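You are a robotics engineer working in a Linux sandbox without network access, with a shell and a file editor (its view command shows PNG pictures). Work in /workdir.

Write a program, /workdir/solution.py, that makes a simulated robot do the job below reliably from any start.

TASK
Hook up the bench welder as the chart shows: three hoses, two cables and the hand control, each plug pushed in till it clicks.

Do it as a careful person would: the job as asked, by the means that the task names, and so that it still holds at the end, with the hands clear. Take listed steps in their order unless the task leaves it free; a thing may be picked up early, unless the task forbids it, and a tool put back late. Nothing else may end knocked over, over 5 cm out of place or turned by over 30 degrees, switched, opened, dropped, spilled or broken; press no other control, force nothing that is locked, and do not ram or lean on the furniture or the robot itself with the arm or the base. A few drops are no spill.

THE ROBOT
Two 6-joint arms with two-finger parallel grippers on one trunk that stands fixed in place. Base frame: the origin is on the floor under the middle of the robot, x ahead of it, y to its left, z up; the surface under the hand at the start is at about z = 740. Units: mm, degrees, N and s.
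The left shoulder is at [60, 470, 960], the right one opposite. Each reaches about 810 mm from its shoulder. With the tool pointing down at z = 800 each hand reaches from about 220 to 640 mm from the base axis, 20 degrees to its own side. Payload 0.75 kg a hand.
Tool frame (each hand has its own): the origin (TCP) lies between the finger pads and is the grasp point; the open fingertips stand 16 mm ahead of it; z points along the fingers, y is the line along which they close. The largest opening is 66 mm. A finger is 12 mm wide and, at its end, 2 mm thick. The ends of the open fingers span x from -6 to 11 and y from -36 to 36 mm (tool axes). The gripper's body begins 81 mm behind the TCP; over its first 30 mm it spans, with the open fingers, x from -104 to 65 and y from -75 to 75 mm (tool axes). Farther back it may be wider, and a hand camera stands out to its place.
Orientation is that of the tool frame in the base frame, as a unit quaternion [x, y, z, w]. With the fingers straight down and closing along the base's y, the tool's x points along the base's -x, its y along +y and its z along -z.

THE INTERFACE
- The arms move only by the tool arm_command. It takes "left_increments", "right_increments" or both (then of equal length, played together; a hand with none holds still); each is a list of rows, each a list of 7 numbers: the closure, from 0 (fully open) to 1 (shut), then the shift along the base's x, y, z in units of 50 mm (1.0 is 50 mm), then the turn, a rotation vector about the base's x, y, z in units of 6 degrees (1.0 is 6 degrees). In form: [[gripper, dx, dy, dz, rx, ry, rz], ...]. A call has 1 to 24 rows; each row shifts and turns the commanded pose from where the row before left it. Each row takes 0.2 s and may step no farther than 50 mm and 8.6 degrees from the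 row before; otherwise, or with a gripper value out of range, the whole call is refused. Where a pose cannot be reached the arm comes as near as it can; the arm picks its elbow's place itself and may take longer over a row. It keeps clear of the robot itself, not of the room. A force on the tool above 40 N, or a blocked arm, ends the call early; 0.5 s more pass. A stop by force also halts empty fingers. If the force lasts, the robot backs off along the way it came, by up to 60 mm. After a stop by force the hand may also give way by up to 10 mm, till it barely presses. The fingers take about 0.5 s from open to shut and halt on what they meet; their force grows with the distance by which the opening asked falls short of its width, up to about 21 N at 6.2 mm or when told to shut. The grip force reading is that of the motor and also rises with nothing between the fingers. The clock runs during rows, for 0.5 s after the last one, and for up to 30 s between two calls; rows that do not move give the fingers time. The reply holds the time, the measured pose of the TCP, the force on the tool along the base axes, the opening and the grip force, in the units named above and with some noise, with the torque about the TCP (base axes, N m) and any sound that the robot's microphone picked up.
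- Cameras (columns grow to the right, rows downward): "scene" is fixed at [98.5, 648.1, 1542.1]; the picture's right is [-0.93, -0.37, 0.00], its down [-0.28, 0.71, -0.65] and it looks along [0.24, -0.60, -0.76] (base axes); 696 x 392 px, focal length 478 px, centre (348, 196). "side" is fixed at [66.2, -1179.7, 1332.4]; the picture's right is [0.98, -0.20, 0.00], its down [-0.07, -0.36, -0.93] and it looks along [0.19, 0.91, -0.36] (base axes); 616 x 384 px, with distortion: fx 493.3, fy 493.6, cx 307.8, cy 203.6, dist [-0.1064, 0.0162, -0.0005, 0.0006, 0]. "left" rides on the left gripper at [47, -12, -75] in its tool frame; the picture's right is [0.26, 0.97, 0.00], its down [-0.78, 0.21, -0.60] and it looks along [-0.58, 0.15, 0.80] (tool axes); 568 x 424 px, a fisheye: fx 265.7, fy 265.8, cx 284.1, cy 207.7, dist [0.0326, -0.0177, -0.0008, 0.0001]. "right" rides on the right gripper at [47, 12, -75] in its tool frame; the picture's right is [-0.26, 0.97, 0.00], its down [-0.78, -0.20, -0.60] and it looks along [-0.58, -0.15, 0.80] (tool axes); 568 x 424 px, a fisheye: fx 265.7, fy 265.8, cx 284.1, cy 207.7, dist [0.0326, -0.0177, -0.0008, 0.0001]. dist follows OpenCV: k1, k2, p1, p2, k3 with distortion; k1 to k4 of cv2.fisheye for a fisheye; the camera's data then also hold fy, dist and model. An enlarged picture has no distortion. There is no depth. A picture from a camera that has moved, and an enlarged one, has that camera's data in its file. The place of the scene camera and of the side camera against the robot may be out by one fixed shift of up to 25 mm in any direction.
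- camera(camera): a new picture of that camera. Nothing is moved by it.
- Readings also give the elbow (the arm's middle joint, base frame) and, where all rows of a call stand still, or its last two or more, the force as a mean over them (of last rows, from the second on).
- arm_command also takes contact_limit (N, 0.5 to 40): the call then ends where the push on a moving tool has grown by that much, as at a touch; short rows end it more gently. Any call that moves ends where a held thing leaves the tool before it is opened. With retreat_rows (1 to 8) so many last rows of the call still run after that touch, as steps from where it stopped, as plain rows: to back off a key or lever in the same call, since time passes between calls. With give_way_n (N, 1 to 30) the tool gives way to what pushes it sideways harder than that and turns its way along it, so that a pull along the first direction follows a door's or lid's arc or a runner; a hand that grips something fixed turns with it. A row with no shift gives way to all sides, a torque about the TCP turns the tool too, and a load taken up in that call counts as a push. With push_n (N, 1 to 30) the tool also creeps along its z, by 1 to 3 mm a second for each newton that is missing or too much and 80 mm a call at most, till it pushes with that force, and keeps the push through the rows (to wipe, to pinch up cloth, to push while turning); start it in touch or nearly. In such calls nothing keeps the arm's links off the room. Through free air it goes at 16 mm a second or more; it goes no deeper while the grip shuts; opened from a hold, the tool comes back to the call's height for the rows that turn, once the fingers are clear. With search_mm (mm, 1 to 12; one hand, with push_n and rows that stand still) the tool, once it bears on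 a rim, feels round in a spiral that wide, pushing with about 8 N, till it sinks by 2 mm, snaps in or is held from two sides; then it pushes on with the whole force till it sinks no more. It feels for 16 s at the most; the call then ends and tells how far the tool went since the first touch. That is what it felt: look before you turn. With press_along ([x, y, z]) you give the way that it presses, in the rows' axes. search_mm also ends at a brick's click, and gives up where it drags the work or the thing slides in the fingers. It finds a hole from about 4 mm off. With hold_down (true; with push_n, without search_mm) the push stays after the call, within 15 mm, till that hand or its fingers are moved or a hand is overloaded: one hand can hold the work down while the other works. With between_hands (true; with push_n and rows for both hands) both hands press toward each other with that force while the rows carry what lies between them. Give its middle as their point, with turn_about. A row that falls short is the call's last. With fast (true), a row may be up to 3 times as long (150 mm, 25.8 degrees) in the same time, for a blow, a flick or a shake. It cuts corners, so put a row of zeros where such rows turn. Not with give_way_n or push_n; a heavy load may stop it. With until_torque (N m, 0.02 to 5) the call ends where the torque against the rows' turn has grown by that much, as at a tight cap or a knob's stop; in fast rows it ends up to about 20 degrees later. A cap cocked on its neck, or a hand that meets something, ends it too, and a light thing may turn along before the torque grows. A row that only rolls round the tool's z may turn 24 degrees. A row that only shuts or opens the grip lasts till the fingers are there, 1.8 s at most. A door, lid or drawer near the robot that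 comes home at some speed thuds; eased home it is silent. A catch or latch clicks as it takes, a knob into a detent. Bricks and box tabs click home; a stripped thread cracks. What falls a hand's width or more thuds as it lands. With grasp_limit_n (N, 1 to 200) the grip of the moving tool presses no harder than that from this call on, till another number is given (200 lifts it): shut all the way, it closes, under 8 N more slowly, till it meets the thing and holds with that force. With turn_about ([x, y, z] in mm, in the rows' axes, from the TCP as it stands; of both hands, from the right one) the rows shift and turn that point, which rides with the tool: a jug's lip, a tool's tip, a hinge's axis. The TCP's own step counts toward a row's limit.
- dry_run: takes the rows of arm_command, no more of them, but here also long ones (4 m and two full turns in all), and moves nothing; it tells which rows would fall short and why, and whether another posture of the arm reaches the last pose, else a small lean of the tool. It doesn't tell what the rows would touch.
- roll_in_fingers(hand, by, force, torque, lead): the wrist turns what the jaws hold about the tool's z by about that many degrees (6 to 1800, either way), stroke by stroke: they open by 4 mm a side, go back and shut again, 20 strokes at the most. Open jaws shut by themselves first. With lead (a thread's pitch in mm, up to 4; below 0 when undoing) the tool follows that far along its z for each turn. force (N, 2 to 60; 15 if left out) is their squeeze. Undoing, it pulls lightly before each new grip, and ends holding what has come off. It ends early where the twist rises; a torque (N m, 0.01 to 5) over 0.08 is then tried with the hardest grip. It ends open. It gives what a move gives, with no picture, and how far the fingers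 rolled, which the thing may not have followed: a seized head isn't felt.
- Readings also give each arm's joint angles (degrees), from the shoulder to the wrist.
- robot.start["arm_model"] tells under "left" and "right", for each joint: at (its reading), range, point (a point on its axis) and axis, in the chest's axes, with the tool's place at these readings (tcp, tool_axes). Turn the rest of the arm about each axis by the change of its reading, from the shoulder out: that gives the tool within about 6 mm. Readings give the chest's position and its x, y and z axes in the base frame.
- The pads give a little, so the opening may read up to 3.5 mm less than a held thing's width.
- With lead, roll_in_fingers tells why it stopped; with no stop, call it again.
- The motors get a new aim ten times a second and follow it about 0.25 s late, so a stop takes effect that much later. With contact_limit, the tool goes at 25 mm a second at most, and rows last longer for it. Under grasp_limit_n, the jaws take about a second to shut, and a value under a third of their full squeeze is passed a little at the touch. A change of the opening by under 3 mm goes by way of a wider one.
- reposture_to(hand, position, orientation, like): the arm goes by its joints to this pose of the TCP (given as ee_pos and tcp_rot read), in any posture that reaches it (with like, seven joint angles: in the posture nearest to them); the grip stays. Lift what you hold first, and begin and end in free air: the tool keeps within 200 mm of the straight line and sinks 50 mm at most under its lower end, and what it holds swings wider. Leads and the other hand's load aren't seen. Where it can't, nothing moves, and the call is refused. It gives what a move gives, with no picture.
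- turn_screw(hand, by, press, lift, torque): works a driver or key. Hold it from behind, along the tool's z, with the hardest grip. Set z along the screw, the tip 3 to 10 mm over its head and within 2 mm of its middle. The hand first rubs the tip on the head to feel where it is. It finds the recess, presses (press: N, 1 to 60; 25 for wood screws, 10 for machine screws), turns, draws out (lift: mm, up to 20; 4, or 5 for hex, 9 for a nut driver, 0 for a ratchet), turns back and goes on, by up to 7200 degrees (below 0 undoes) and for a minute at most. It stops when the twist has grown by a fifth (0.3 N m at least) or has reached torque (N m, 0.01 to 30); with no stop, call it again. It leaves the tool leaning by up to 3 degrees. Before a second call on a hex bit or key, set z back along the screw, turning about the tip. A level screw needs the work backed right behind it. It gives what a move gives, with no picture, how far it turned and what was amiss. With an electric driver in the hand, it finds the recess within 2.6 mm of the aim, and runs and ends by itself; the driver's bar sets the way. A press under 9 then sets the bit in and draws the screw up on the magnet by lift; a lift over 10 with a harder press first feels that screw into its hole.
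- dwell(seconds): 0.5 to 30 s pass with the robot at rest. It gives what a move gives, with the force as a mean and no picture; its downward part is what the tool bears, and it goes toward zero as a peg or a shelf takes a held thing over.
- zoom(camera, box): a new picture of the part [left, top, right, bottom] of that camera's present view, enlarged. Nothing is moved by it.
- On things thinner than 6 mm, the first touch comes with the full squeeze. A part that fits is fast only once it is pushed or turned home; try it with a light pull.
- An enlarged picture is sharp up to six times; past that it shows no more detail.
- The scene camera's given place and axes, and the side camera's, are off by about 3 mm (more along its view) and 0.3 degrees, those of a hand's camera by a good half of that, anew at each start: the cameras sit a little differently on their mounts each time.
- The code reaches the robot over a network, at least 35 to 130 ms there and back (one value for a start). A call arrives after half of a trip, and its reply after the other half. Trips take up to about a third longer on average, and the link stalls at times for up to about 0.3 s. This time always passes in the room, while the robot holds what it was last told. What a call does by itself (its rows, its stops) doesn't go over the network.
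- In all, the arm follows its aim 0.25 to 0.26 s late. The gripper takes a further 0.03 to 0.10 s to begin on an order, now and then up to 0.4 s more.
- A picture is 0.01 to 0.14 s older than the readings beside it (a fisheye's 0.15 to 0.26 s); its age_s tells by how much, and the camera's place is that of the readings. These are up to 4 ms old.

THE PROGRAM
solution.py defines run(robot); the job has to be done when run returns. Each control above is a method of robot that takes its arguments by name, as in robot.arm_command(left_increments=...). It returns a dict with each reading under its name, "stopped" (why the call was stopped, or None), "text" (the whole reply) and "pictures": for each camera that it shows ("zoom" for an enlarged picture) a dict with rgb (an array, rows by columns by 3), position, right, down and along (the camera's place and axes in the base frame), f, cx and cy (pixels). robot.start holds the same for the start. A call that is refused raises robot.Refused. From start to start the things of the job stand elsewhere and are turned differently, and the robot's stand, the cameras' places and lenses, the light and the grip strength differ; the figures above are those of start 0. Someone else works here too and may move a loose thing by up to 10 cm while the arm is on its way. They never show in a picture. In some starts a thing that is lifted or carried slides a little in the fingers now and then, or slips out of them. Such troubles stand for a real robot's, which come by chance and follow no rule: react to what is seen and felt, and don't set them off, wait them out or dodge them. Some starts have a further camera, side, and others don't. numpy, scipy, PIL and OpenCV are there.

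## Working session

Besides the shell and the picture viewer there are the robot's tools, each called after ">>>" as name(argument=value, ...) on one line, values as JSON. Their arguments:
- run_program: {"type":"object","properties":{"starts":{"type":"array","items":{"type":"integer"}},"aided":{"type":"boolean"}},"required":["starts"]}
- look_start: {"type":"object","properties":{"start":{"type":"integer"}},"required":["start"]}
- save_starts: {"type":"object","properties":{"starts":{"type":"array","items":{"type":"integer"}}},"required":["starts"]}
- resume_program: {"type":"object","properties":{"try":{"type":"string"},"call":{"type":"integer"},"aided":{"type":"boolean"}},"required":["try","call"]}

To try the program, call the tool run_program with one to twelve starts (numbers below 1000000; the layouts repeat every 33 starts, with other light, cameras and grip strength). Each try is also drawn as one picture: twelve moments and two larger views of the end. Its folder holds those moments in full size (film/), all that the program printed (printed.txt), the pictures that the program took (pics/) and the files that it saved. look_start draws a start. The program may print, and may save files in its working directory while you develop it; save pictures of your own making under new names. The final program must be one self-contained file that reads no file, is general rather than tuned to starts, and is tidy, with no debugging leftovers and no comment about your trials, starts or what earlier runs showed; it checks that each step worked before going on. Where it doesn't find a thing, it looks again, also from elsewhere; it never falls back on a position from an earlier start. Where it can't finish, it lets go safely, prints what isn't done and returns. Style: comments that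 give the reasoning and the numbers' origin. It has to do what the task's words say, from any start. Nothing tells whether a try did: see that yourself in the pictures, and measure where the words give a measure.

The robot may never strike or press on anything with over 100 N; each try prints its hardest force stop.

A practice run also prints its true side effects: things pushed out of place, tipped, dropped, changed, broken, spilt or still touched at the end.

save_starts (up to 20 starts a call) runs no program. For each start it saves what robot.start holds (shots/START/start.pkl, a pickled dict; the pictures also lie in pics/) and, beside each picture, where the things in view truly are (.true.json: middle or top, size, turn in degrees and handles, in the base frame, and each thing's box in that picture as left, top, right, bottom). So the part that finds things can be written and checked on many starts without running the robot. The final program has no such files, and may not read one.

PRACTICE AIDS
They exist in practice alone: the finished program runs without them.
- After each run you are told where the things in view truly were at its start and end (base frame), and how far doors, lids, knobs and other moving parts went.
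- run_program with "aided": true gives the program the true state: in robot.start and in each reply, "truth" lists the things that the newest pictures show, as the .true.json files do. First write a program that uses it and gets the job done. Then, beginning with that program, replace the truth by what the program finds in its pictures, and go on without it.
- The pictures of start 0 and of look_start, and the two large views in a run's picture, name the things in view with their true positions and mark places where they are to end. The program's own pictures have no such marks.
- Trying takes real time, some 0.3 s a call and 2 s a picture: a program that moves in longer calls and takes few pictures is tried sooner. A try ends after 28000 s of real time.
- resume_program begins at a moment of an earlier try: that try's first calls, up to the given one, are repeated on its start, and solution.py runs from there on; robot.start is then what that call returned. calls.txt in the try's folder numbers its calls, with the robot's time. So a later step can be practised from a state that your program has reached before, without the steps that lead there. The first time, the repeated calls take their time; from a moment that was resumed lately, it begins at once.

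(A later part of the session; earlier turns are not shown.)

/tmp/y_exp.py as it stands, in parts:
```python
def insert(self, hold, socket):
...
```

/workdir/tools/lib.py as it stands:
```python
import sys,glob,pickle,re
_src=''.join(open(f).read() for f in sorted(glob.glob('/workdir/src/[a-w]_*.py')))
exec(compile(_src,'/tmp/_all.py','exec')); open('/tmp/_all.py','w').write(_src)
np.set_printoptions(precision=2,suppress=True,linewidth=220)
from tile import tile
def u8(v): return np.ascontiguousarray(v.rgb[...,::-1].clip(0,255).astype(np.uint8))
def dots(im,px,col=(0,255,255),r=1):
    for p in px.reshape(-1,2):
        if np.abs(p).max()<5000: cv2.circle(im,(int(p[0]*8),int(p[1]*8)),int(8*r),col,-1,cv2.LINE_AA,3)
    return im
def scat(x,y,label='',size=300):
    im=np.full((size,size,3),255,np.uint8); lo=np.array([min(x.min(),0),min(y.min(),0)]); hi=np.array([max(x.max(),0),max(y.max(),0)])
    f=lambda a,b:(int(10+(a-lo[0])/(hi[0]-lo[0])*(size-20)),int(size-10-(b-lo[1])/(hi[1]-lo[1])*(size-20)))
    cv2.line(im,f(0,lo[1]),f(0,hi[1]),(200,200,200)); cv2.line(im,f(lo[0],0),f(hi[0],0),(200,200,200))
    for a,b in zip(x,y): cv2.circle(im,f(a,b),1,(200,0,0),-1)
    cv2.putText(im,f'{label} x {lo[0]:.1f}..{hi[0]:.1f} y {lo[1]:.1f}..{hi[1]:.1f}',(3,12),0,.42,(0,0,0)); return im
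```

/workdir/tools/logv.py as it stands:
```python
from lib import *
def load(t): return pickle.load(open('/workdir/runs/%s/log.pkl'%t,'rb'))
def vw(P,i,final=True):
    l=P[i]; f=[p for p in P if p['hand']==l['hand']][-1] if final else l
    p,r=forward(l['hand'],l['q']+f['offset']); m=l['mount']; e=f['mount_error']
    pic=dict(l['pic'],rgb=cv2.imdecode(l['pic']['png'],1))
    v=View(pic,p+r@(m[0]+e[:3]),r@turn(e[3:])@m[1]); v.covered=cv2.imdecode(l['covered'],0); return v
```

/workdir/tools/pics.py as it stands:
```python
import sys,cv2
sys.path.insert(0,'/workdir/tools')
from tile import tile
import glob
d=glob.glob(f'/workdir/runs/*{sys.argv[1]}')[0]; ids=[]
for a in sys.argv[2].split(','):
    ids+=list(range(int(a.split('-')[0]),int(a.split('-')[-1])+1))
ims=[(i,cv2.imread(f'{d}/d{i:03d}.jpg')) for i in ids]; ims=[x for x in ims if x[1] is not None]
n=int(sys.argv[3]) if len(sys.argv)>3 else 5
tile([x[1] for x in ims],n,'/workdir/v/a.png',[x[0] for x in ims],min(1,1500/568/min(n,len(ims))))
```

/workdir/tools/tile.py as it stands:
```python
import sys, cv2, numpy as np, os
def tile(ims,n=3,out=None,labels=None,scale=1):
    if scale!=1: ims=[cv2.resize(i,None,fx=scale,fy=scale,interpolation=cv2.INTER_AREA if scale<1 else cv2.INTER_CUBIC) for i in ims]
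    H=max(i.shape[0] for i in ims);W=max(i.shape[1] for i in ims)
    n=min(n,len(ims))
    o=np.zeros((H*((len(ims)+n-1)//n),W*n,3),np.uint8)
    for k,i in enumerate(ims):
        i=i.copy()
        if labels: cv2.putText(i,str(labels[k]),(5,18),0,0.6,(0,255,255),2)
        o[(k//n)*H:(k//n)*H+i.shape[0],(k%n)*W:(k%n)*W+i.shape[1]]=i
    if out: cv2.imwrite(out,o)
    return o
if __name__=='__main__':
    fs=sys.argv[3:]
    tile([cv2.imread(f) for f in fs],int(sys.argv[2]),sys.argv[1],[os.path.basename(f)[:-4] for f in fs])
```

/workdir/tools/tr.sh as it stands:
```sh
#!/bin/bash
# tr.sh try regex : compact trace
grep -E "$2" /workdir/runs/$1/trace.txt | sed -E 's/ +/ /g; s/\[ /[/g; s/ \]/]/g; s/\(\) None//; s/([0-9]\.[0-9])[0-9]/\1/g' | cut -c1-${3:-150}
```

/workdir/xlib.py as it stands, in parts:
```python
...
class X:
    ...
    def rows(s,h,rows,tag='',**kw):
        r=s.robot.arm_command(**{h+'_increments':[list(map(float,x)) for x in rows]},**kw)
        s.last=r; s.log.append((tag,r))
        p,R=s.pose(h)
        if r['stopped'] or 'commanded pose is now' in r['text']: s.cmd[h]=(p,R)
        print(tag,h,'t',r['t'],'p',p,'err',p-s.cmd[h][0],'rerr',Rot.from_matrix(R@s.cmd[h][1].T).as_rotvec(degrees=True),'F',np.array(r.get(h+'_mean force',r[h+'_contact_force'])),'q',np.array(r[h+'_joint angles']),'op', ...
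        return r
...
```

View /workdir/runs/028_start24/film.png

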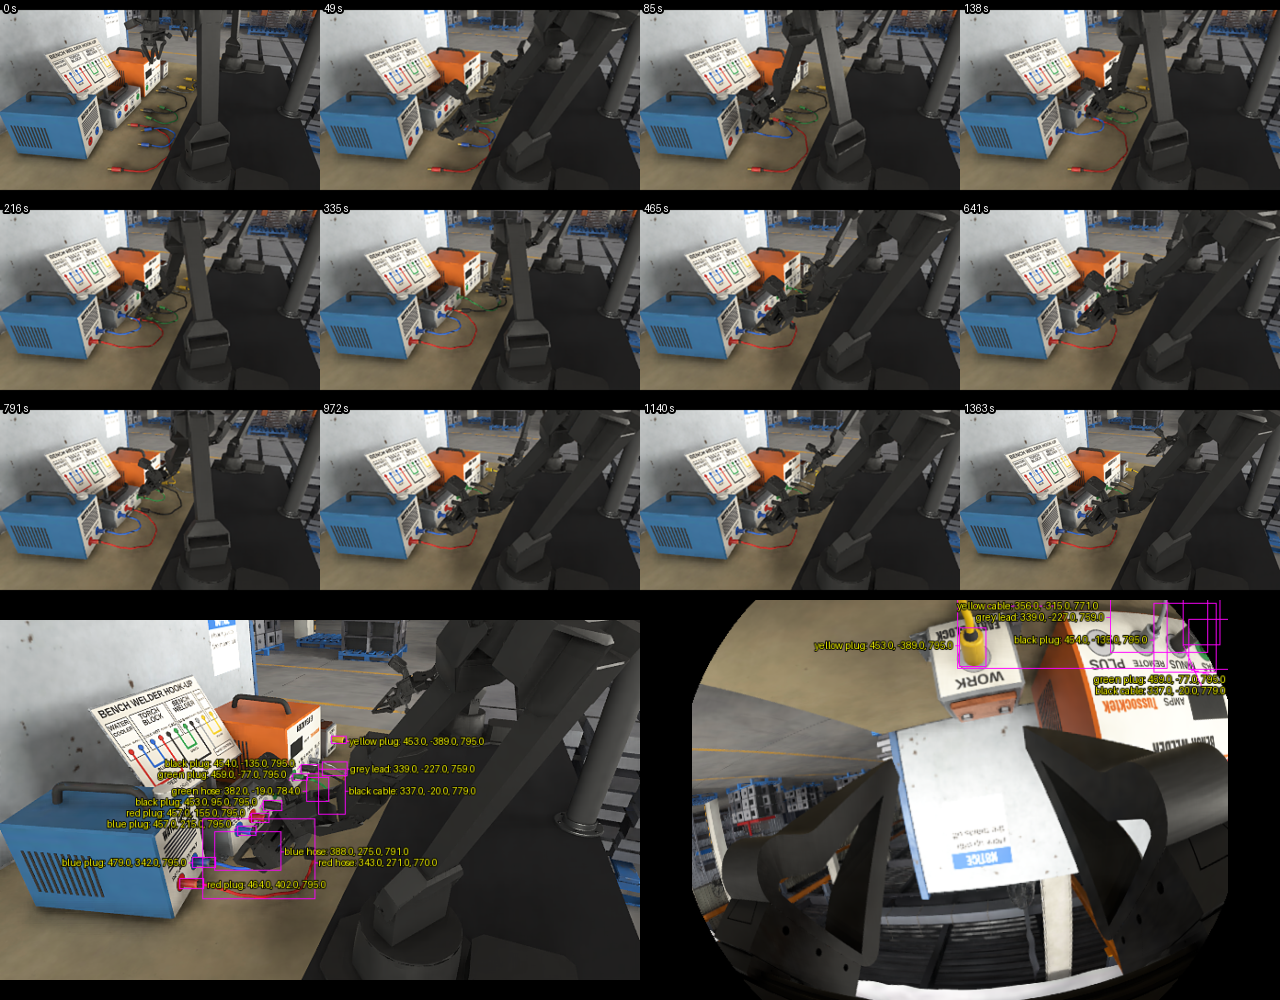

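```bash
cd /workdir && grep -nE 'EVENT' runs/028_start24/trace.txt | grep -v snap | cut -c1-230 | head -12; tools/tr.sh 028_start24 '^c(38[0-9]|37[0-9]|44[0-9]|45[0-7]) ' 150; python3 - <<'E'
import sys; sys.path.insert(0,'tools')
from tile import tile
import cv2
L=[(13,48),(16,45),(19,13),(19,14),(24,35),(24,36),(24,56),(24,46),(24,47),(24,76),(24,80),(24,81),(24,91),(24,92),(24,93)]
tile([cv2.imread(f'runs/028_start{s}/d{i:03d}.jpg') for s,i in L],5,'v/a.png',[f'{s}:{i}' for s,i in L],0.55)
E
```

```text
175:c383 p81    EVENT None stopped in row 4 (left hand): the force on the tool passed its limit at 40 N (the readings are from after the stop); the commanded pose is now the measured one
177:c385 p81    EVENT None stopped in row 7 (left hand): the force on the tool passed its limit at 40 N (the readings are from after the stop); the commanded pose is now the measured one
179:c387 p81    EVENT None stopped in row 6 (left hand): the force on the tool passed its limit at 40 N (the readings are from after the stop); the commanded pose is now the measured one
219:c455 p93    EVENT None stopped in row 4 (right hand): the held thing left the tool; the commanded pose is now the measured one
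221:c457 p93    EVENT None stopped in row 4 (right hand): the force on the tool passed its limit at 41 N (the readings are from after the stop); the commanded pose is now the measured one
223:c459 p93    EVENT None stopped in row 4 (right hand): the force on the tool passed its limit at 44 N (the readings are from after the stop); the commanded pose is now the measured one
225:c461 p93    EVENT None stopped in row 4 (right hand): the force on the tool passed its limit at 42 N (the readings are from after the stop); the commanded pose is now the measured one
227:c463 p93    EVENT None stopped in row 3 (right hand): the force on the tool passed its limit at 43 N (the readings are from after the stop); the commanded pose is now the measured one
230:c464 p93    EVENT None stopped in row 3 (right hand): the force on the tool passed its limit at 40 N (the readings are from after the stop); the commanded pose is now the measured one
232:c466 p93    EVENT None stopped in row 3 (right hand): the force on the tool passed its limit at 43 N (the readings are from after the stop); the commanded pose is now the measured one
234:c468 p93    EVENT None stopped in row 4 (right hand): the force on the tool passed its limit at 45 N (the readings are from after the stop); the commanded pose is now the measured one
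236:c470 p93    EVENT None stopped in row 4 (right hand): the force on the tool passed its limit at 40 N (the readings are from after the stop); the commanded pose is now the measured one
c371 p79 inspect black POWER [-11.6 0.7 -1.5] 0.1 hole [-0.9 0.0 -0.3] empty True OPEN
c373 p80 plug black [419.2 42.4 748.5] -6.9 0.6 score 1.3 support 0.6
c373 p80 plan 0.0 left 0
c375 p81 close black [417.1 41.5 750.] -7.3 0.2 support 0.7
c379 p81 touch [5.6 1.1 1.5] [0.1 4.9 6.1]
c381 p81 shut [5.1 -0.3 3.0] [-0.0 -0.1 -0.2] 20.6 [18.1 -0. -12.4]
c383 p81 EVENT None stopped in row 4 (left hand): the force on the tool passed its limit at 40 N (the readings are from after the stop); the commanded
c383 p81 SETBACK the arm was stopped
c385 p81 EVENT None stopped in row 7 (left hand): the force on the tool passed its limit at 40 N (the readings are from after the stop); the commanded
c385 p81 SETBACK in recovery the arm was stopped
c387 p81 EVENT None stopped in row 6 (left hand): the force on the tool passed its limit at 40 N (the readings are from after the stop); the commanded
c387 p81 SETBACK in recovery the arm was stopped
c440 p90 push 4 [0. 0.] [-9.6 -0.6 0.0] [-11.8 -2.8 3.] ()
c441 p90 push 9 [0. 0.] [-5.1 -0.9 0.0] [-9.4 -0.7 1.7] ()
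c442 p90 push 14 [0.5 0.] [-2.6 -0.8 0.2] [-17.4 -3.0 2.6] ()
c443 p90 EVENT snap None
c443 p90 push 18 [0.7 0.] [1.0 -0.8 0.5] [-18.7 -2.0 -1.6] (snap)
c450 p91 inspect yellow WORK [1.3 -0.2 -1.0] 0.7 hole [-0.8 -0.8 -0.2] empty False DONE
c450 p91 ===== grey REMOTE try 0 [466.3 -194.1 795.]
c452 p92 plug grey [407.9 -274.3 749.2] -29.6 0.0 score 1.4 support 0.6
c452 p92 plan 0.0 right 0
c454 p93 close grey [408.5 -275.8 748.] -29.7 -0.0 support 0.7
c455 p93 EVENT None stopped in row 4 (right hand): the held thing left the tool; the commanded pose is now the measured one
c455 p93 SETBACK the arm was stopped
c457 p93 EVENT None stopped in row 4 (right hand): the force on the tool passed its limit at 41 N (the readings are from after the stop); the commande
c457 p93 SETBACK in recovery the arm was stopped
```

View /workdir/v/a.png

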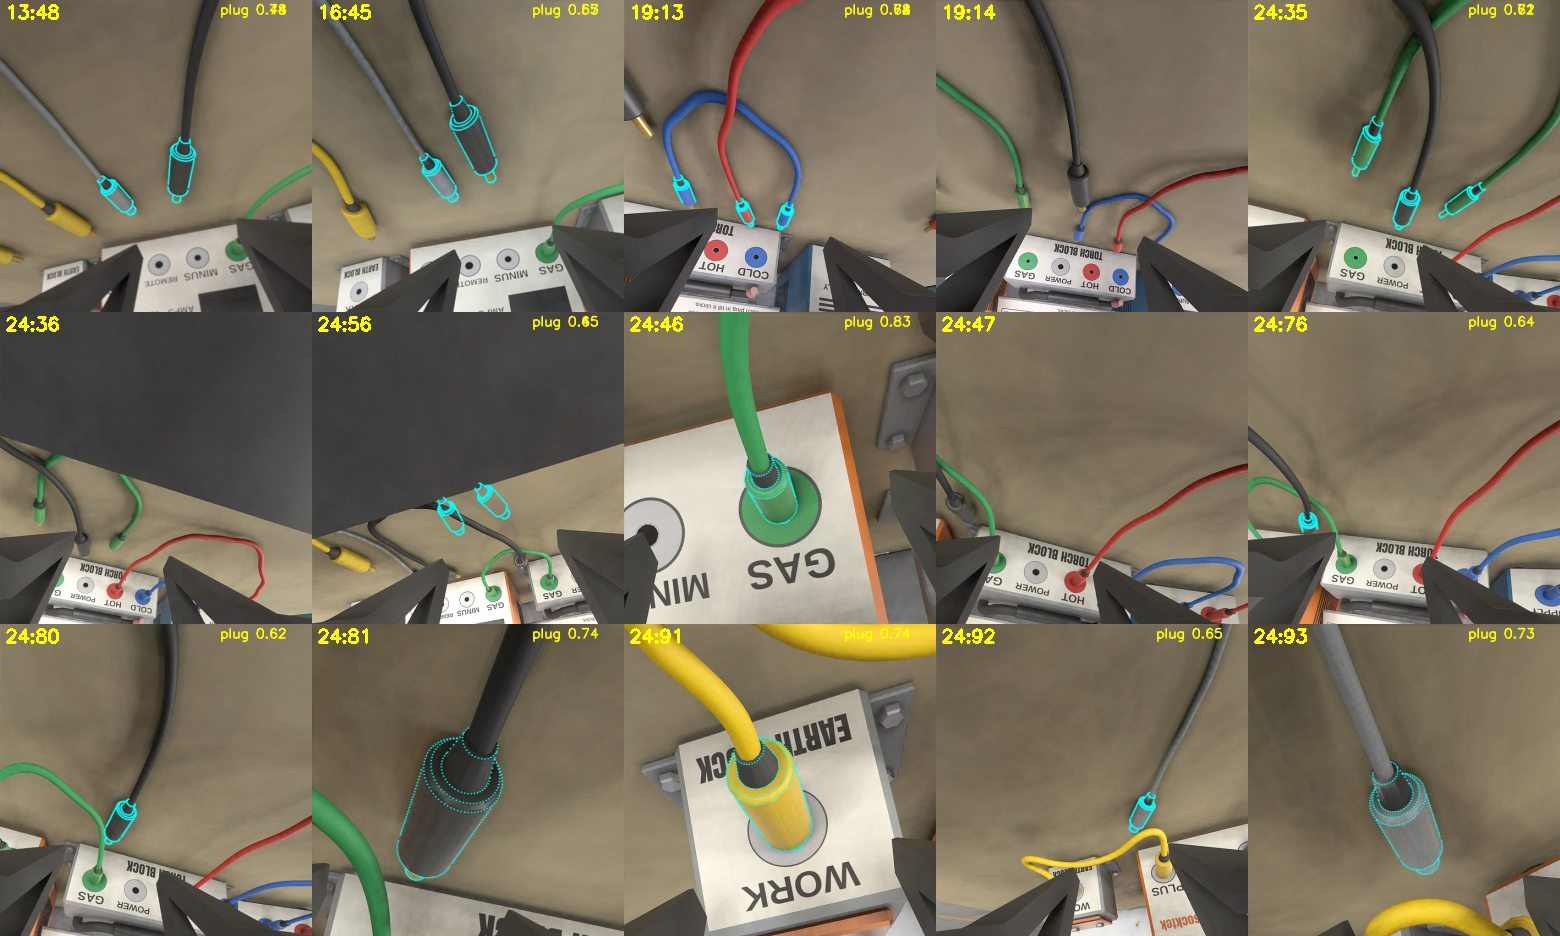

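```bash
cd /workdir && cat > tools/calls.py <<'E'
from logv import *
P,C=load(sys.argv[1]); a,b=map(int,sys.argv[2].split('-'))
for n in range(a,b+1):
    name,k,r=C[n-1]
    if name!='arm_command': print(n,name); continue
    h='left' if 'left_increments' in k else 'right'; rows=np.array(k[h+'_increments'])
    print(n,h[0],len(rows),'cl %.2f'%rows[-1,0],'move',(rows[:,1:4].sum(0)*50).round(),'at',np.round(r[h+'_ee_pos']),'F',np.round(r[h+'_contact_force']),'op',r[h+'_opening'],'ff',r[h+'_finger_force'],r.get('heard') or '',(r['stopped'] or '')[:50])
E
cd tools; python3 calls.py 028_start24 372-392 | sed -E 's/ +/ /g'; python3 calls.py 028_start24 450-490 | sed -E 's/ +/ /g'; ls ../runs/028_start24/film; cd ..; python3 tools/pics.py 028_start24 82-85,94-97 4
```

```text
372 l 7 cl 0.15 move [-93. -55. 25.] at [318. 47. 857.] F [-1. 4. -2.] op 56.5 ff 0.0 
373 zoom
374 l 7 cl 0.15 move [ 76. 6. -72.] at [393. 55. 792.] F [-5. 9. 5.] op 56.5 ff 0.0 
375 zoom
376 l 4 cl 0.46 move [0. 0. 0.] at [393. 54. 792.] F [-3. 8. 3.] op 35.3 ff 0.0 
377 l 3 cl 0.46 move [ 5. -0. -15.] at [398. 55. 778.] F [-3. 5. 4.] op 35.3 ff 0.0 
378 l 3 cl 0.46 move [ -2. -1. -13.] at [400. 54. 767.] F [-2. 4. 5.] op 35.3 ff 0.2 
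379 l 4 cl 0.46 move [-2. 2. -9.] at [403. 56. 760.] F [0. 5. 6.] op 35.3 ff 0.0 
380 l 2 cl 0.46 move [ 8. -1. 13.] at [404. 57. 761.] F [-1. 4. -2.] op 35.6 ff 0.2 
381 l 4 cl 1.00 move [0. 0. 0.] at [402. 55. 762.] F [ 0. -0. -0.] op 20.6 ff 27.7 
382 l 5 cl 1.00 move [-19. -1. 31.] at [391. 57. 788.] F [ 8. -10. -8.] op 20.6 ff 28.0 
383 l 11 cl 1.00 move [30. 44. -4.] at [392. 71. 809.] F [ 2. 2. -5.] op 20.7 ff 27.9 stopped in row 4 (left hand): the force on the too
384 l 2 cl 1.00 move [ 4. -9. 17.] at [394. 67. 812.] F [ -0. 3. -10.] op 21.0 ff 27.9 
385 l 7 cl 1.00 move [-29. -2. 11.] at [392. 73. 812.] F [ 5. -2. -6.] op 21.0 ff 28.0 stopped in row 7 (left hand): the force on the too
386 l 2 cl 1.00 move [ 4. -9. 17.] at [393. 70. 815.] F [ 3. 0. -13.] op 21.0 ff 28.0 
387 l 7 cl 1.00 move [-30. -3. 11.] at [391. 72. 812.] F [ 4. -4. -6.] op 21.5 ff 28.3 stopped in row 6 (left hand): the force on the too
388 l 2 cl 1.00 move [ 4. -9. 17.] at [392. 69. 816.] F [ 4. 0. -12.] op 21.3 ff 27.9 
389 l 4 cl 0.48 move [0. 0. 0.] at [391. 68. 812.] F [ 0. -1. -2.] op 34.8 ff 0.4 
390 l 5 cl 0.48 move [-34. -2. 40.] at [360. 58. 863.] F [ 5. -10. -6.] op 34.8 ff 0.1 
391 l 14 cl 0.48 move [-32. 345. 51.] at [330. 402. 929.] F [ 2. -1. 2.] op 34.8 ff 0.1 
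392 r 9 cl 0.15 move [-14. 149. -48.] at [ 305. -265. 862.] F [-2. -2. 1.] op 55.3 ff 0.0 
450 zoom
451 r 12 cl 0.15 move [-98. 102. 7.] at [ 314. -302. 857.] F [-1. -4. -2.] op 56.3 ff 0.1 
452 zoom
453 r 11 cl 0.15 move [ 69. 28. -63.] at [ 383. -273. 797.] F [-5. -6. 4.] op 56.3 ff 0.1 
454 zoom
455 r 4 cl 0.52 move [0. 0. 0.] at [ 386. -275. 798.] F [4. 3. 1.] op 34.1 ff 6.6 stopped in row 4 (right hand): the held thing left
456 r 2 cl 0.52 move [ 4. -0. 5.] at [ 386. -275. 798.] F [ 3. 3. -4.] op 33.0 ff 6.8 
457 r 5 cl 0.52 move [-29. 14. 34.] at [ 384. -275. 805.] F [ 6. -1. -7.] op 33.0 ff 11.0 stopped in row 4 (right hand): the force on the to
458 r 2 cl 0.52 move [ 4. -0. 5.] at [ 385. -275. 804.] F [ 3. 2. -9.] op 33.6 ff 8.0 
459 r 5 cl 0.52 move [-28. 15. 33.] at [ 383. -276. 807.] F [ 8. 2. -8.] op 34.2 ff 10.3 stopped in row 4 (right hand): the force on the to
460 r 2 cl 0.52 move [ 4. -0. 5.] at [ 384. -275. 806.] F [ 3. -1. -12.] op 33.5 ff 10.3 
461 r 5 cl 0.52 move [-28. 15. 34.] at [ 382. -276. 808.] F [ 9. 1. -11.] op 34.3 ff 12.0 stopped in row 4 (right hand): the force on the to
462 r 2 cl 0.52 move [ 4. -0. 5.] at [ 383. -276. 808.] F [ 9. 2. -15.] op 34.2 ff 11.9 
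463 r 5 cl 0.52 move [-27. 17. 36.] at [ 382. -276. 808.] F [ 8. 2. -11.] op 34.1 ff 11.9 stopped in row 3 (right hand): the force on the to
464 r 11 cl 0.52 move [35. 69. 39.] at [ 382. -277. 808.] F [ 6. -0. -11.] op 33.9 ff 11.4 stopped in row 3 (right hand): the force on the to
465 r 2 cl 0.52 move [ 4. -0. 5.] at [ 383. -277. 808.] F [ 6. 4. -15.] op 33.5 ff 10.9 
466 r 5 cl 0.52 move [-28. 15. 34.] at [ 382. -277. 809.] F [ 9. 3. -11.] op 33.6 ff 11.5 stopped in row 3 (right hand): the force on the to
467 r 2 cl 0.52 move [ 4. -0. 5.] at [ 382. -277. 809.] F [ 8. 4. -15.] op 33.5 ff 10.9 
468 r 5 cl 0.52 move [-26. 17. 36.] at [ 382. -276. 810.] F [ 8. 3. -11.] op 33.6 ff 10.6 stopped in row 4 (right hand): the force on the to
469 r 2 cl 0.52 move [ 4. -0. 5.] at [ 383. -276. 810.] F [ 9. 7. -14.] op 33.2 ff 10.2 
470 r 5 cl 0.52 move [-24. 20. 37.] at [ 382. -276. 811.] F [ 7. 2. -11.] op 33.5 ff 11.3 stopped in row 4 (right hand): the force on the to
471 r 2 cl 0.52 move [ 4. -0. 5.] at [ 382. -276. 811.] F [ 8. 4. -16.] op 33.4 ff 10.4 
472 r 5 cl 0.52 move [-24. 20. 37.] at [ 381. -276. 812.] F [ 10. 7. -12.] op 33.4 ff 10.5 stopped in row 4 (right hand): the force on the to
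473 r 10 cl 0.52 move [36. 69. 35.] at [ 381. -278. 812.] F [ 6. 1. -10.] op 33.7 ff 11.0 stopped in row 3 (right hand): the force on the to
474 r 2 cl 0.52 move [ 4. -0. 5.] at [ 381. -278. 812.] F [ 5. 2. -14.] op 33.6 ff 10.5 
475 r 5 cl 0.52 move [-24. 20. 38.] at [ 380. -277. 814.] F [ 8. 5. -10.] op 33.6 ff 10.1 stopped in row 4 (right hand): the force on the to
476 r 2 cl 0.52 move [ 4. -0. 5.] at [ 380. -277. 815.] F [ 8. 5. -13.] op 32.8 ff 9.5 
477 r 5 cl 0.52 move [-24. 20. 38.] at [ 379. -278. 817.] F [ 8. 3. -10.] op 33.4 ff 10.4 stopped in row 4 (right hand): the force on the to
478 r 2 cl 0.52 move [ 4. -0. 5.] at [ 380. -278. 817.] F [ 6. 5. -14.] op 33.3 ff 9.6 
479 r 5 cl 0.52 move [-23. 21. 38.] at [ 379. -278. 820.] F [ 7. 4. -10.] op 33.4 ff 9.9 stopped in row 4 (right hand): the force on the to
480 r 2 cl 0.52 move [ 4. -1. 5.] at [ 379. -278. 820.] F [ 6. 4. -12.] op 33.4 ff 8.1 
481 r 5 cl 0.52 move [-23. 21. 37.] at [ 378. -279. 825.] F [ 8. 4. -8.] op 33.4 ff 9.2 stopped in row 4 (right hand): the force on the to
482 r 9 cl 0.52 move [39. 71. 23.] at [ 379. -281. 830.] F [ 3. -4. -7.] op 34.3 ff 9.0 pop stopped in row 3 (right hand): the force on the to
483 r 2 cl 0.52 move [ 4. -1. 5.] at [ 379. -282. 830.] F [ 2. 2. -9.] op 33.3 ff 7.3 
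484 r 5 cl 0.52 move [-24. 20. 38.] at [ 371. -280. 846.] F [-1. -1. 4.] op 31.6 ff 0.3 stopped in row 4 (right hand): the held thing left
485 r 2 cl 0.52 move [ 3. -1. 5.] at [ 374. -280. 847.] F [ 3. 4. -2.] op 31.6 ff 0.0 
486 r 5 cl 0.52 move [-22. 21. 38.] at [ 352. -263. 879.] F [ 1. 0. -6.] op 31.6 ff 0.0 
487 r 14 cl 0.52 move [ 65. -143. -38.] at [ 414. -402. 848.] F [-6. -2. 3.] op 31.6 ff 0.0 
488 r 4 cl 0.15 move [0. 0. 0.] at [ 414. -402. 848.] F [-4. 0. 1.] op 55.9 ff 0.1 
489 zoom
490 r 9 cl 0.15 move [ -1. 141. -1.] at [ 415. -262. 845.] F [-5. -4. 3.] op 55.9 ff 0.0 
00_0s.png
01_49s.png
02_85s.png
03_138s.png
04_216s.png
05_335s.png
06_465s.png
07_641s.png
08_791s.png
09_972s.png
10_1140s.png
11_1363s.png
```

View /workdir/v/a.png

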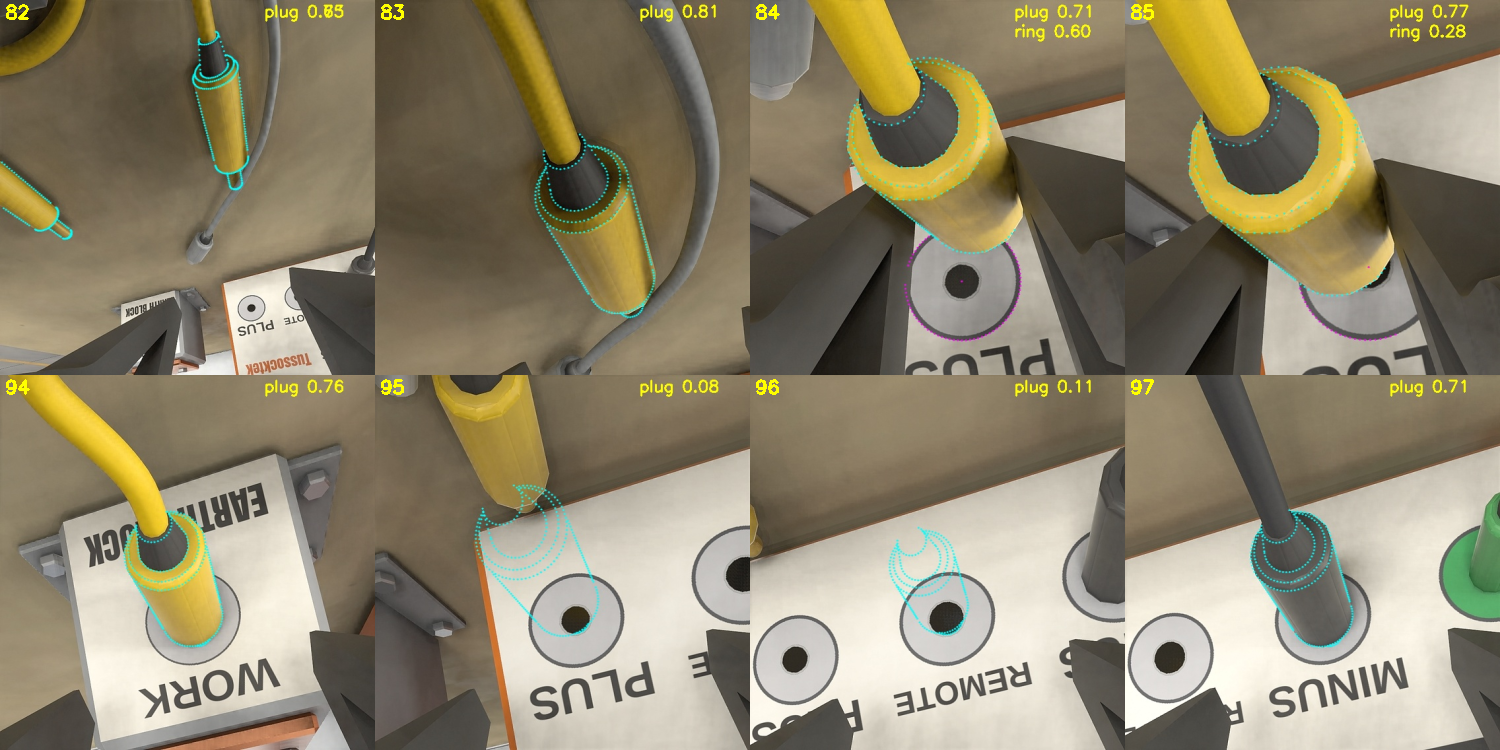

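```bash
cd /workdir && ls pics | head -5; ls pics/* | head -12; python3 - <<'E'
import json,glob
f=sorted(glob.glob('/workdir/**/*.true.json',recursive=True)); print(len(f),f[:3])
d=json.load(open([x for x in f if 'scene' in x][0])); 
for t in (d if isinstance(d,list) else d.get('things',d)): print(str(t)[:200])
E
```

```text
132 ['/workdir/shots/0/pics/000_left.true.json', '/workdir/shots/0/pics/000_right.true.json', '/workdir/shots/0/pics/000_scene.true.json']
{'name': 'blue hose', 'centre': [330.0, 251.0, 744.0], 'corners': [[395.0, 198.0, 748.0], [368.0, 325.0, 748.0], [307.0, 295.0, 743.0], [333.0, 198.0, 743.0]], 'top_z': 748.0, 'box': [278, 254, 337, 3
{'name': 'blue plug', 'centre': [395.0, 331.0, 748.0], 'size': [16.0, 16.0, 57.0], 'yaw': -78.0, 'tilt': 90, 'foot_top_z': [740.0, 756.0], 'box': [248, 307, 280, 319]}
{'name': 'blue plug', 'centre': [422.0, 204.0, 748.0], 'size': [16.0, 16.0, 57.0], 'yaw': -78.0, 'tilt': 90, 'foot_top_z': [740.0, 756.0], 'box': [268, 248, 297, 258]}
{'name': 'red hose', 'centre': [271.0, 234.0, 744.0], 'corners': [[389.0, 133.0, 748.0], [329.0, 378.0, 748.0], [236.0, 329.0, 743.0], [265.0, 145.0, 743.0]], 'top_z': 748.0, 'box': [285, 230, 379, 35
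{'name': 'red plug', 'centre': [356.0, 385.0, 748.0], 'size': [16.0, 16.0, 57.0], 'yaw': -76.0, 'tilt': 90, 'foot_top_z': [740.0, 756.0], 'box': [252, 342, 286, 354]}
{'name': 'red plug', 'centre': [416.0, 140.0, 748.0], 'size': [16.0, 16.0, 57.0], 'yaw': -76.0, 'tilt': 90, 'foot_top_z': [740.0, 756.0], 'box': [285, 225, 313, 234]}
{'name': 'green hose', 'centre': [314.0, -14.0, 744.0], 'corners': [[364.0, -71.0, 747.0], [366.0, 42.0, 747.0], [304.0, 32.0, 743.0], [292.0, -50.0, 743.0]], 'top_z': 747.0, 'box': [340, 166, 384, 21
{'name': 'green plug', 'centre': [392.0, 41.0, 747.0], 'size': [15.0, 15.0, 55.0], 'yaw': -91.0, 'tilt': 90, 'foot_top_z': [740.0, 755.0], 'box': [317, 194, 341, 204]}
{'name': 'green plug', 'centre': [391.0, -72.0, 747.0], 'size': [15.0, 15.0, 55.0], 'yaw': -91.0, 'tilt': 90, 'foot_top_z': [740.0, 755.0], 'box': [338, 159, 360, 169]}
{'name': 'black cable', 'centre': [239.0, -51.0, 744.0], 'corners': [[341.0, -151.0, 751.0], [303.0, 77.0, 751.0], [212.0, 40.0, 744.0], [235.0, -143.0, 744.0]], 'top_z': 751.0, 'box': [362, 145, 392,
{'name': 'black plug', 'centre': [336.0, 83.0, 751.0], 'size': [22.0, 22.0, 69.0], 'yaw': -80.0, 'tilt': 90, 'foot_top_z': [740.0, 762.0], 'box': [329, 213, 362, 226]}
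{'name': 'black plug', 'centre': [374.0, -145.0, 751.0], 'size': [22.0, 22.0, 69.0], 'yaw': -80.0, 'tilt': 90, 'foot_top_z': [740.0, 762.0], 'box': [352, 138, 381, 150]}
{'name': 'yellow cable', 'centre': [299.0, -366.0, 745.0], 'corners': [[364.0, -420.0, 751.0], [328.0, -287.0, 751.0], [277.0, -312.0, 744.0], [307.0, -424.0, 744.0]], 'top_z': 751.0, 'box': [415, 81,
{'name': 'yellow plug', 'centre': [360.0, -278.0, 751.0], 'size': [22.0, 22.0, 69.0], 'yaw': -75.0, 'tilt': 90, 'foot_top_z': [740.0, 762.0]}
{'name': 'yellow plug', 'centre': [396.0, -411.0, 751.0], 'size': [22.0, 22.0, 69.0], 'yaw': -75.0, 'tilt': 90, 'foot_top_z': [740.0, 762.0]}
{'name': 'grey lead', 'centre': [252.0, -236.0, 745.0], 'corners': [[343.0, -200.0, 749.0], [343.0, -200.0, 749.0], [206.0, -268.0, 744.0], [212.0, -315.0, 752.0]], 'top_z': 753.0, 'box': [445, 116, 4ls: cannot access 'pics/*': No such file or directory
```

```bash
cd /workdir && python3 - <<'E'
import json,glob,numpy as np
d=json.load(open('shots/0/pics/000_scene.true.json')); d=d if isinstance(d,list) else d['things']
print(set(t['name'] for t in d))
# plug order / gaps from the start truth, sockets from the usual layout
for s in range(33):
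    T={}
    for f in glob.glob(f'shots/{s}/pics/*.true.json'):
        d=json.load(open(f)); d=d if isinstance(d,list) else d['things']
        for t in d:
            if 'centre' in t: T.setdefault(t['name'],{})[tuple(t['centre'])]=t
    pl={c:sorted([k for k in T.get(c+' plug',{})],key=lambda k:-k[1]) for c in ('blue','red','green','black','yellow')}
    g=list(T.get('grey lead',{}).values())
    grey=max(g[0]['corners'],key=lambda c:c[0]) if g else None
    seq=[]
    for c,i in (('red',0),('blue',0),('blue',1),('red',1),('black',0),('green',0),('green',1),('black',1),('grey',0),('yellow',0),('yellow',1)):
        p=(grey if c=='grey' else pl[c][i] if len(pl[c])==2 else None)
        seq.append('   ?    ' if p is None else '%3d,%4d'%(p[0],p[1]))
    print('%2d'%s,' '.join(seq))
E
```

```text
{'red hose', 'yellow cable', 'blue plug', 'grey lead', 'blue hose', 'yellow plug', 'green plug', 'black cable', 'black plug', 'green hose', 'red plug'}
 0 356, 385 395, 331 422, 204 416, 140 336,  83 392,  41 391, -72 374,-145 343,-200 360,-278 396,-411
 1 377, 460 394, 383 433, 259 373, 208 342, 129 468, 145 469,  32 443, -79 431,-147 359,-178 348,-316
 2 431, 498 504, 438 425, 335 443, 246 412, 187 512, 169 469,  64 479, -35 472, -86 497,-180 485,-318
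 3 365, 422 457, 270 472, 141 361, 170 363, 128 411,  63 394, -49 410, -98 418,-140 425,-189 429,-327
 4 483, 348 478, 269 461, 140 525, 100 475,  53 451,  -7 475,-117 418,-171 464,-243 412,-325 464,-453
 5 479, 365 457, 315 440, 186 516, 115 457,  45 445,   0 472,-110 450,-186 458,-225 432,-331 475,-462
 6 386, 462 338, 378 377, 254 409, 211 457, 168 428, 104 397,  -4 452, -63 426,-151 361,-112 366,-250
 7 438, 406 385, 356 455, 247 465, 155 394,  92 422,  19 437, -93 388,-139 433,-186 375,-233 392,-370
 8 389, 488 343, 425 333, 295 337, 241 385, 195 334, 136 339,  30 389, -34 381, -87 371,-192 308,-315
 9 416, 423 424, 350 450, 223 444, 173 428, 116 397,  48 458, -47 411,-114 442,-174 408,-248 349,-373
10 440, 480 408, 418 422, 289 460, 229 391, 156 459,  97 481, -14 393, -75 400,-127 428,-228 400,-363
11 440, 455 433, 402 438, 272 434, 203 394, 155 411,  96 400, -16 385, -76 392,-132 326,-231 375,-358
12 403, 497 365, 423 376, 313 428, 247 369, 191 403, 139 424,  28 351, -40 349, -81 293,-186 346,-312
13 454, 406 442, 346 486, 224 530, 165 431,  74 516, 107 479,   0 468,-154 429,-206 468,-274 481,-412
14 470, 339 431, 267 419, 141 484,  89 455,  34 376,  -7 342,-113 438,-197 414,-248 441,-322 389,-450
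15 432, 539 479, 487 518, 363 507, 298 466, 248 520, 193 480,  88 450,  18 468, -22 460, -82 407,-210
16 382, 418 352, 340 385, 214 387, 166 374,  98 459, 105 435,  -6 391,-133 385,-177 429,-287 357,-404
17 409, 455 461, 417 485, 290 419, 204 400, 140 467,  75 445, -36 438, -88 471,-133 471,-243 402,-363
18 363, 463 467, 363 391, 257 470, 234 413, 142 396,  91 384, -21 393, -88 345,-146 372,-224 355,-361
19 409, 370 473, 193 467,  65 483, 141 357,  50 405, -18 402,-131 414,-173 388,-232 441,-295 429,-433
20 441, 554 451, 508 450, 378 460, 303 402, 253 425, 135 467,  31 381,  23 412, -56 353, -90 339,-227
21 382, 448 464, 410 463, 280 478, 215 470, 153 539,  84 503, -23 425, -74 424,-137 492,-226 468,-362
22 425, 463 378, 394 402, 279 459, 214 407, 152 431,  55 460, -54 334, -67 423,-129 348,-229 421,-346
23 401, 369 438, 288 447, 158 385, 117 442,  56 419,  -7 408,-119 393,-170 400,-228 424,-313 411,-451
24 347, 450 307, 304 338, 213 408, 205 400,  78 368, 128 344,  18 410,-148 386,-202 310,-238 306,-376
25 372, 369 399, 295 348, 175 387, 117 422,  59 452,   6 442,-107 444,-172 387,-252 400,-325 383,-462
26 479, 550 427, 480 477, 360 373, 321 463, 247 452, 204 428,  94 476,  16 477, -47 407, -65 411,-203
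27 387, 496 471, 434 521, 314 431, 248 442, 200 471, 155 462,  42 491, -26 445, -79 433,-196 488,-323
28 425, 465 468, 388 456, 259 433, 213 495, 155 460, 107 456,  -6 450, -71 456,-155 480,-200 453,-335
29 445, 486 408, 395 444, 303 446, 225 421, 140 379,  87 409, -22 456, -88 426,-155 358,-189 413,-315
30 413, 408 459, 350 531, 242 429, 156 472,  92 448,  29 460, -83 428,-134 407,-198 364,-250 426,-373
31 380, 517 389, 431 336, 312 370, 265 405, 192 443, 149 423,  38 375, -37 391,-114 373,-185 392,-322
32 390, 392 429, 333 445, 204 453, 148 387,  97 378,  30 426, -72 444,-127 414,-178 407,-256 471,-379
```

```bash
cd /workdir && tools/tr.sh 028_start24 '^c(5[4-9][0-9]|6[0-4][0-9]) ' 130 | grep -vE 'inspect|EVENT' | tail -32; python3 tools/pics.py 028_start24 111,112,124,126,127,128,130,131 4
```

```text
c582 p126 close yellow [447.3 -260.2 749.6] -5.9 -11.2 support 0.7
c586 p126 touch [-5.6 -2.9 -4.2] [-5.4 -4.2 4.6]
c588 p126 shut [-9.1 -4.3 -5.3] [4.0 3.1 0.9] 20.6 [33.0 0. -1.9]
c591 p127 fits [31.3 2.6 -6.2] [57.1 -1. -4.5] 0.4 [32.3 1.9 -11.4] [56.1 -0.8 -11.4] 0.4
c591 p127 ring [-0.8 0.9 -1.6] 0.6 tip [-24.7 8.8 -19.6]
c594 p128 fits [31.1 2.6 -6.1] [57.1 -0.9 -4.5] 0.4 [29.5 2.5 -10.9] [56.1 -0.8 -11.6] 0.5
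c594 p128 SETBACK the plug lies badly in the fingers
c596 p128 lay down [447.3 -260.2 749.6] [402.5 -310.3 750.8] [96.3 107.2 109.1]
c601 p128 ===== yellow PLUS try 3 [466.5 -252.1 795.]
c606 p130 plug yellow [340.0 -240.6 751.6] 53.8 -0.3 score 1.4 support 0.7
c606 p130 plan 0.0 right 0
c608 p131 close yellow [338.7 -238.8 750.3] 54.0 0.2 support 0.8
c612 p131 touch [4.5 0.1 8.4] [-2.7 -3.3 4.9]
c613 p131 SETBACK the fingers came down on something
c615 p131 ===== yellow PLUS try 4 [466.5 -252.1 795.]
c620 p133 plug yellow [340.6 -239.1 750.4] 54.6 0.6 score 1.5 support 0.8
c620 p133 plug yellow [229.1 -353.0 749.2] -92.6 -1.2 score 0.7 support 0.2
c620 p133 plan 0.0 right 0
c622 p134 close yellow [339.2 -238.8 750.] 53.9 0.2 support 0.8
c626 p134 touch [4.4 1.5 9.0] [-3.7 -1.9 5.3]
c627 p134 SETBACK the fingers came down on something
c629 p134 ===== yellow PLUS try 5 [466.5 -252.1 795.]
c634 p136 plug yellow [341.8 -239.9 750.1] 54.9 1.0 score 1.5 support 0.7
c634 p136 plug yellow [487.1 -458.6 749.3] 161.3 -1.0 score 0.8 support 0.3
c634 p136 plan 0.0 right 0
c637 p137 close yellow [339.1 -239.0 750.0] 53.9 0.1 support 0.8
c641 p137 touch [4.6 1.2 8.9] [-3.7 -1.2 6.7]
c642 p137 SETBACK the fingers came down on something
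c644 p137 ===== yellow PLUS try 6 [466.5 -252.1 795.]
c649 p139 plug yellow [341.4 -239.3 750.2] 54.9 0.8 score 1.4 support 0.7
c649 p139 plug yellow [220.4 -355.7 753.8] -110.9 1.4 score 0.9 support 0.2
c649 p139 plan 0.0 right 0
```

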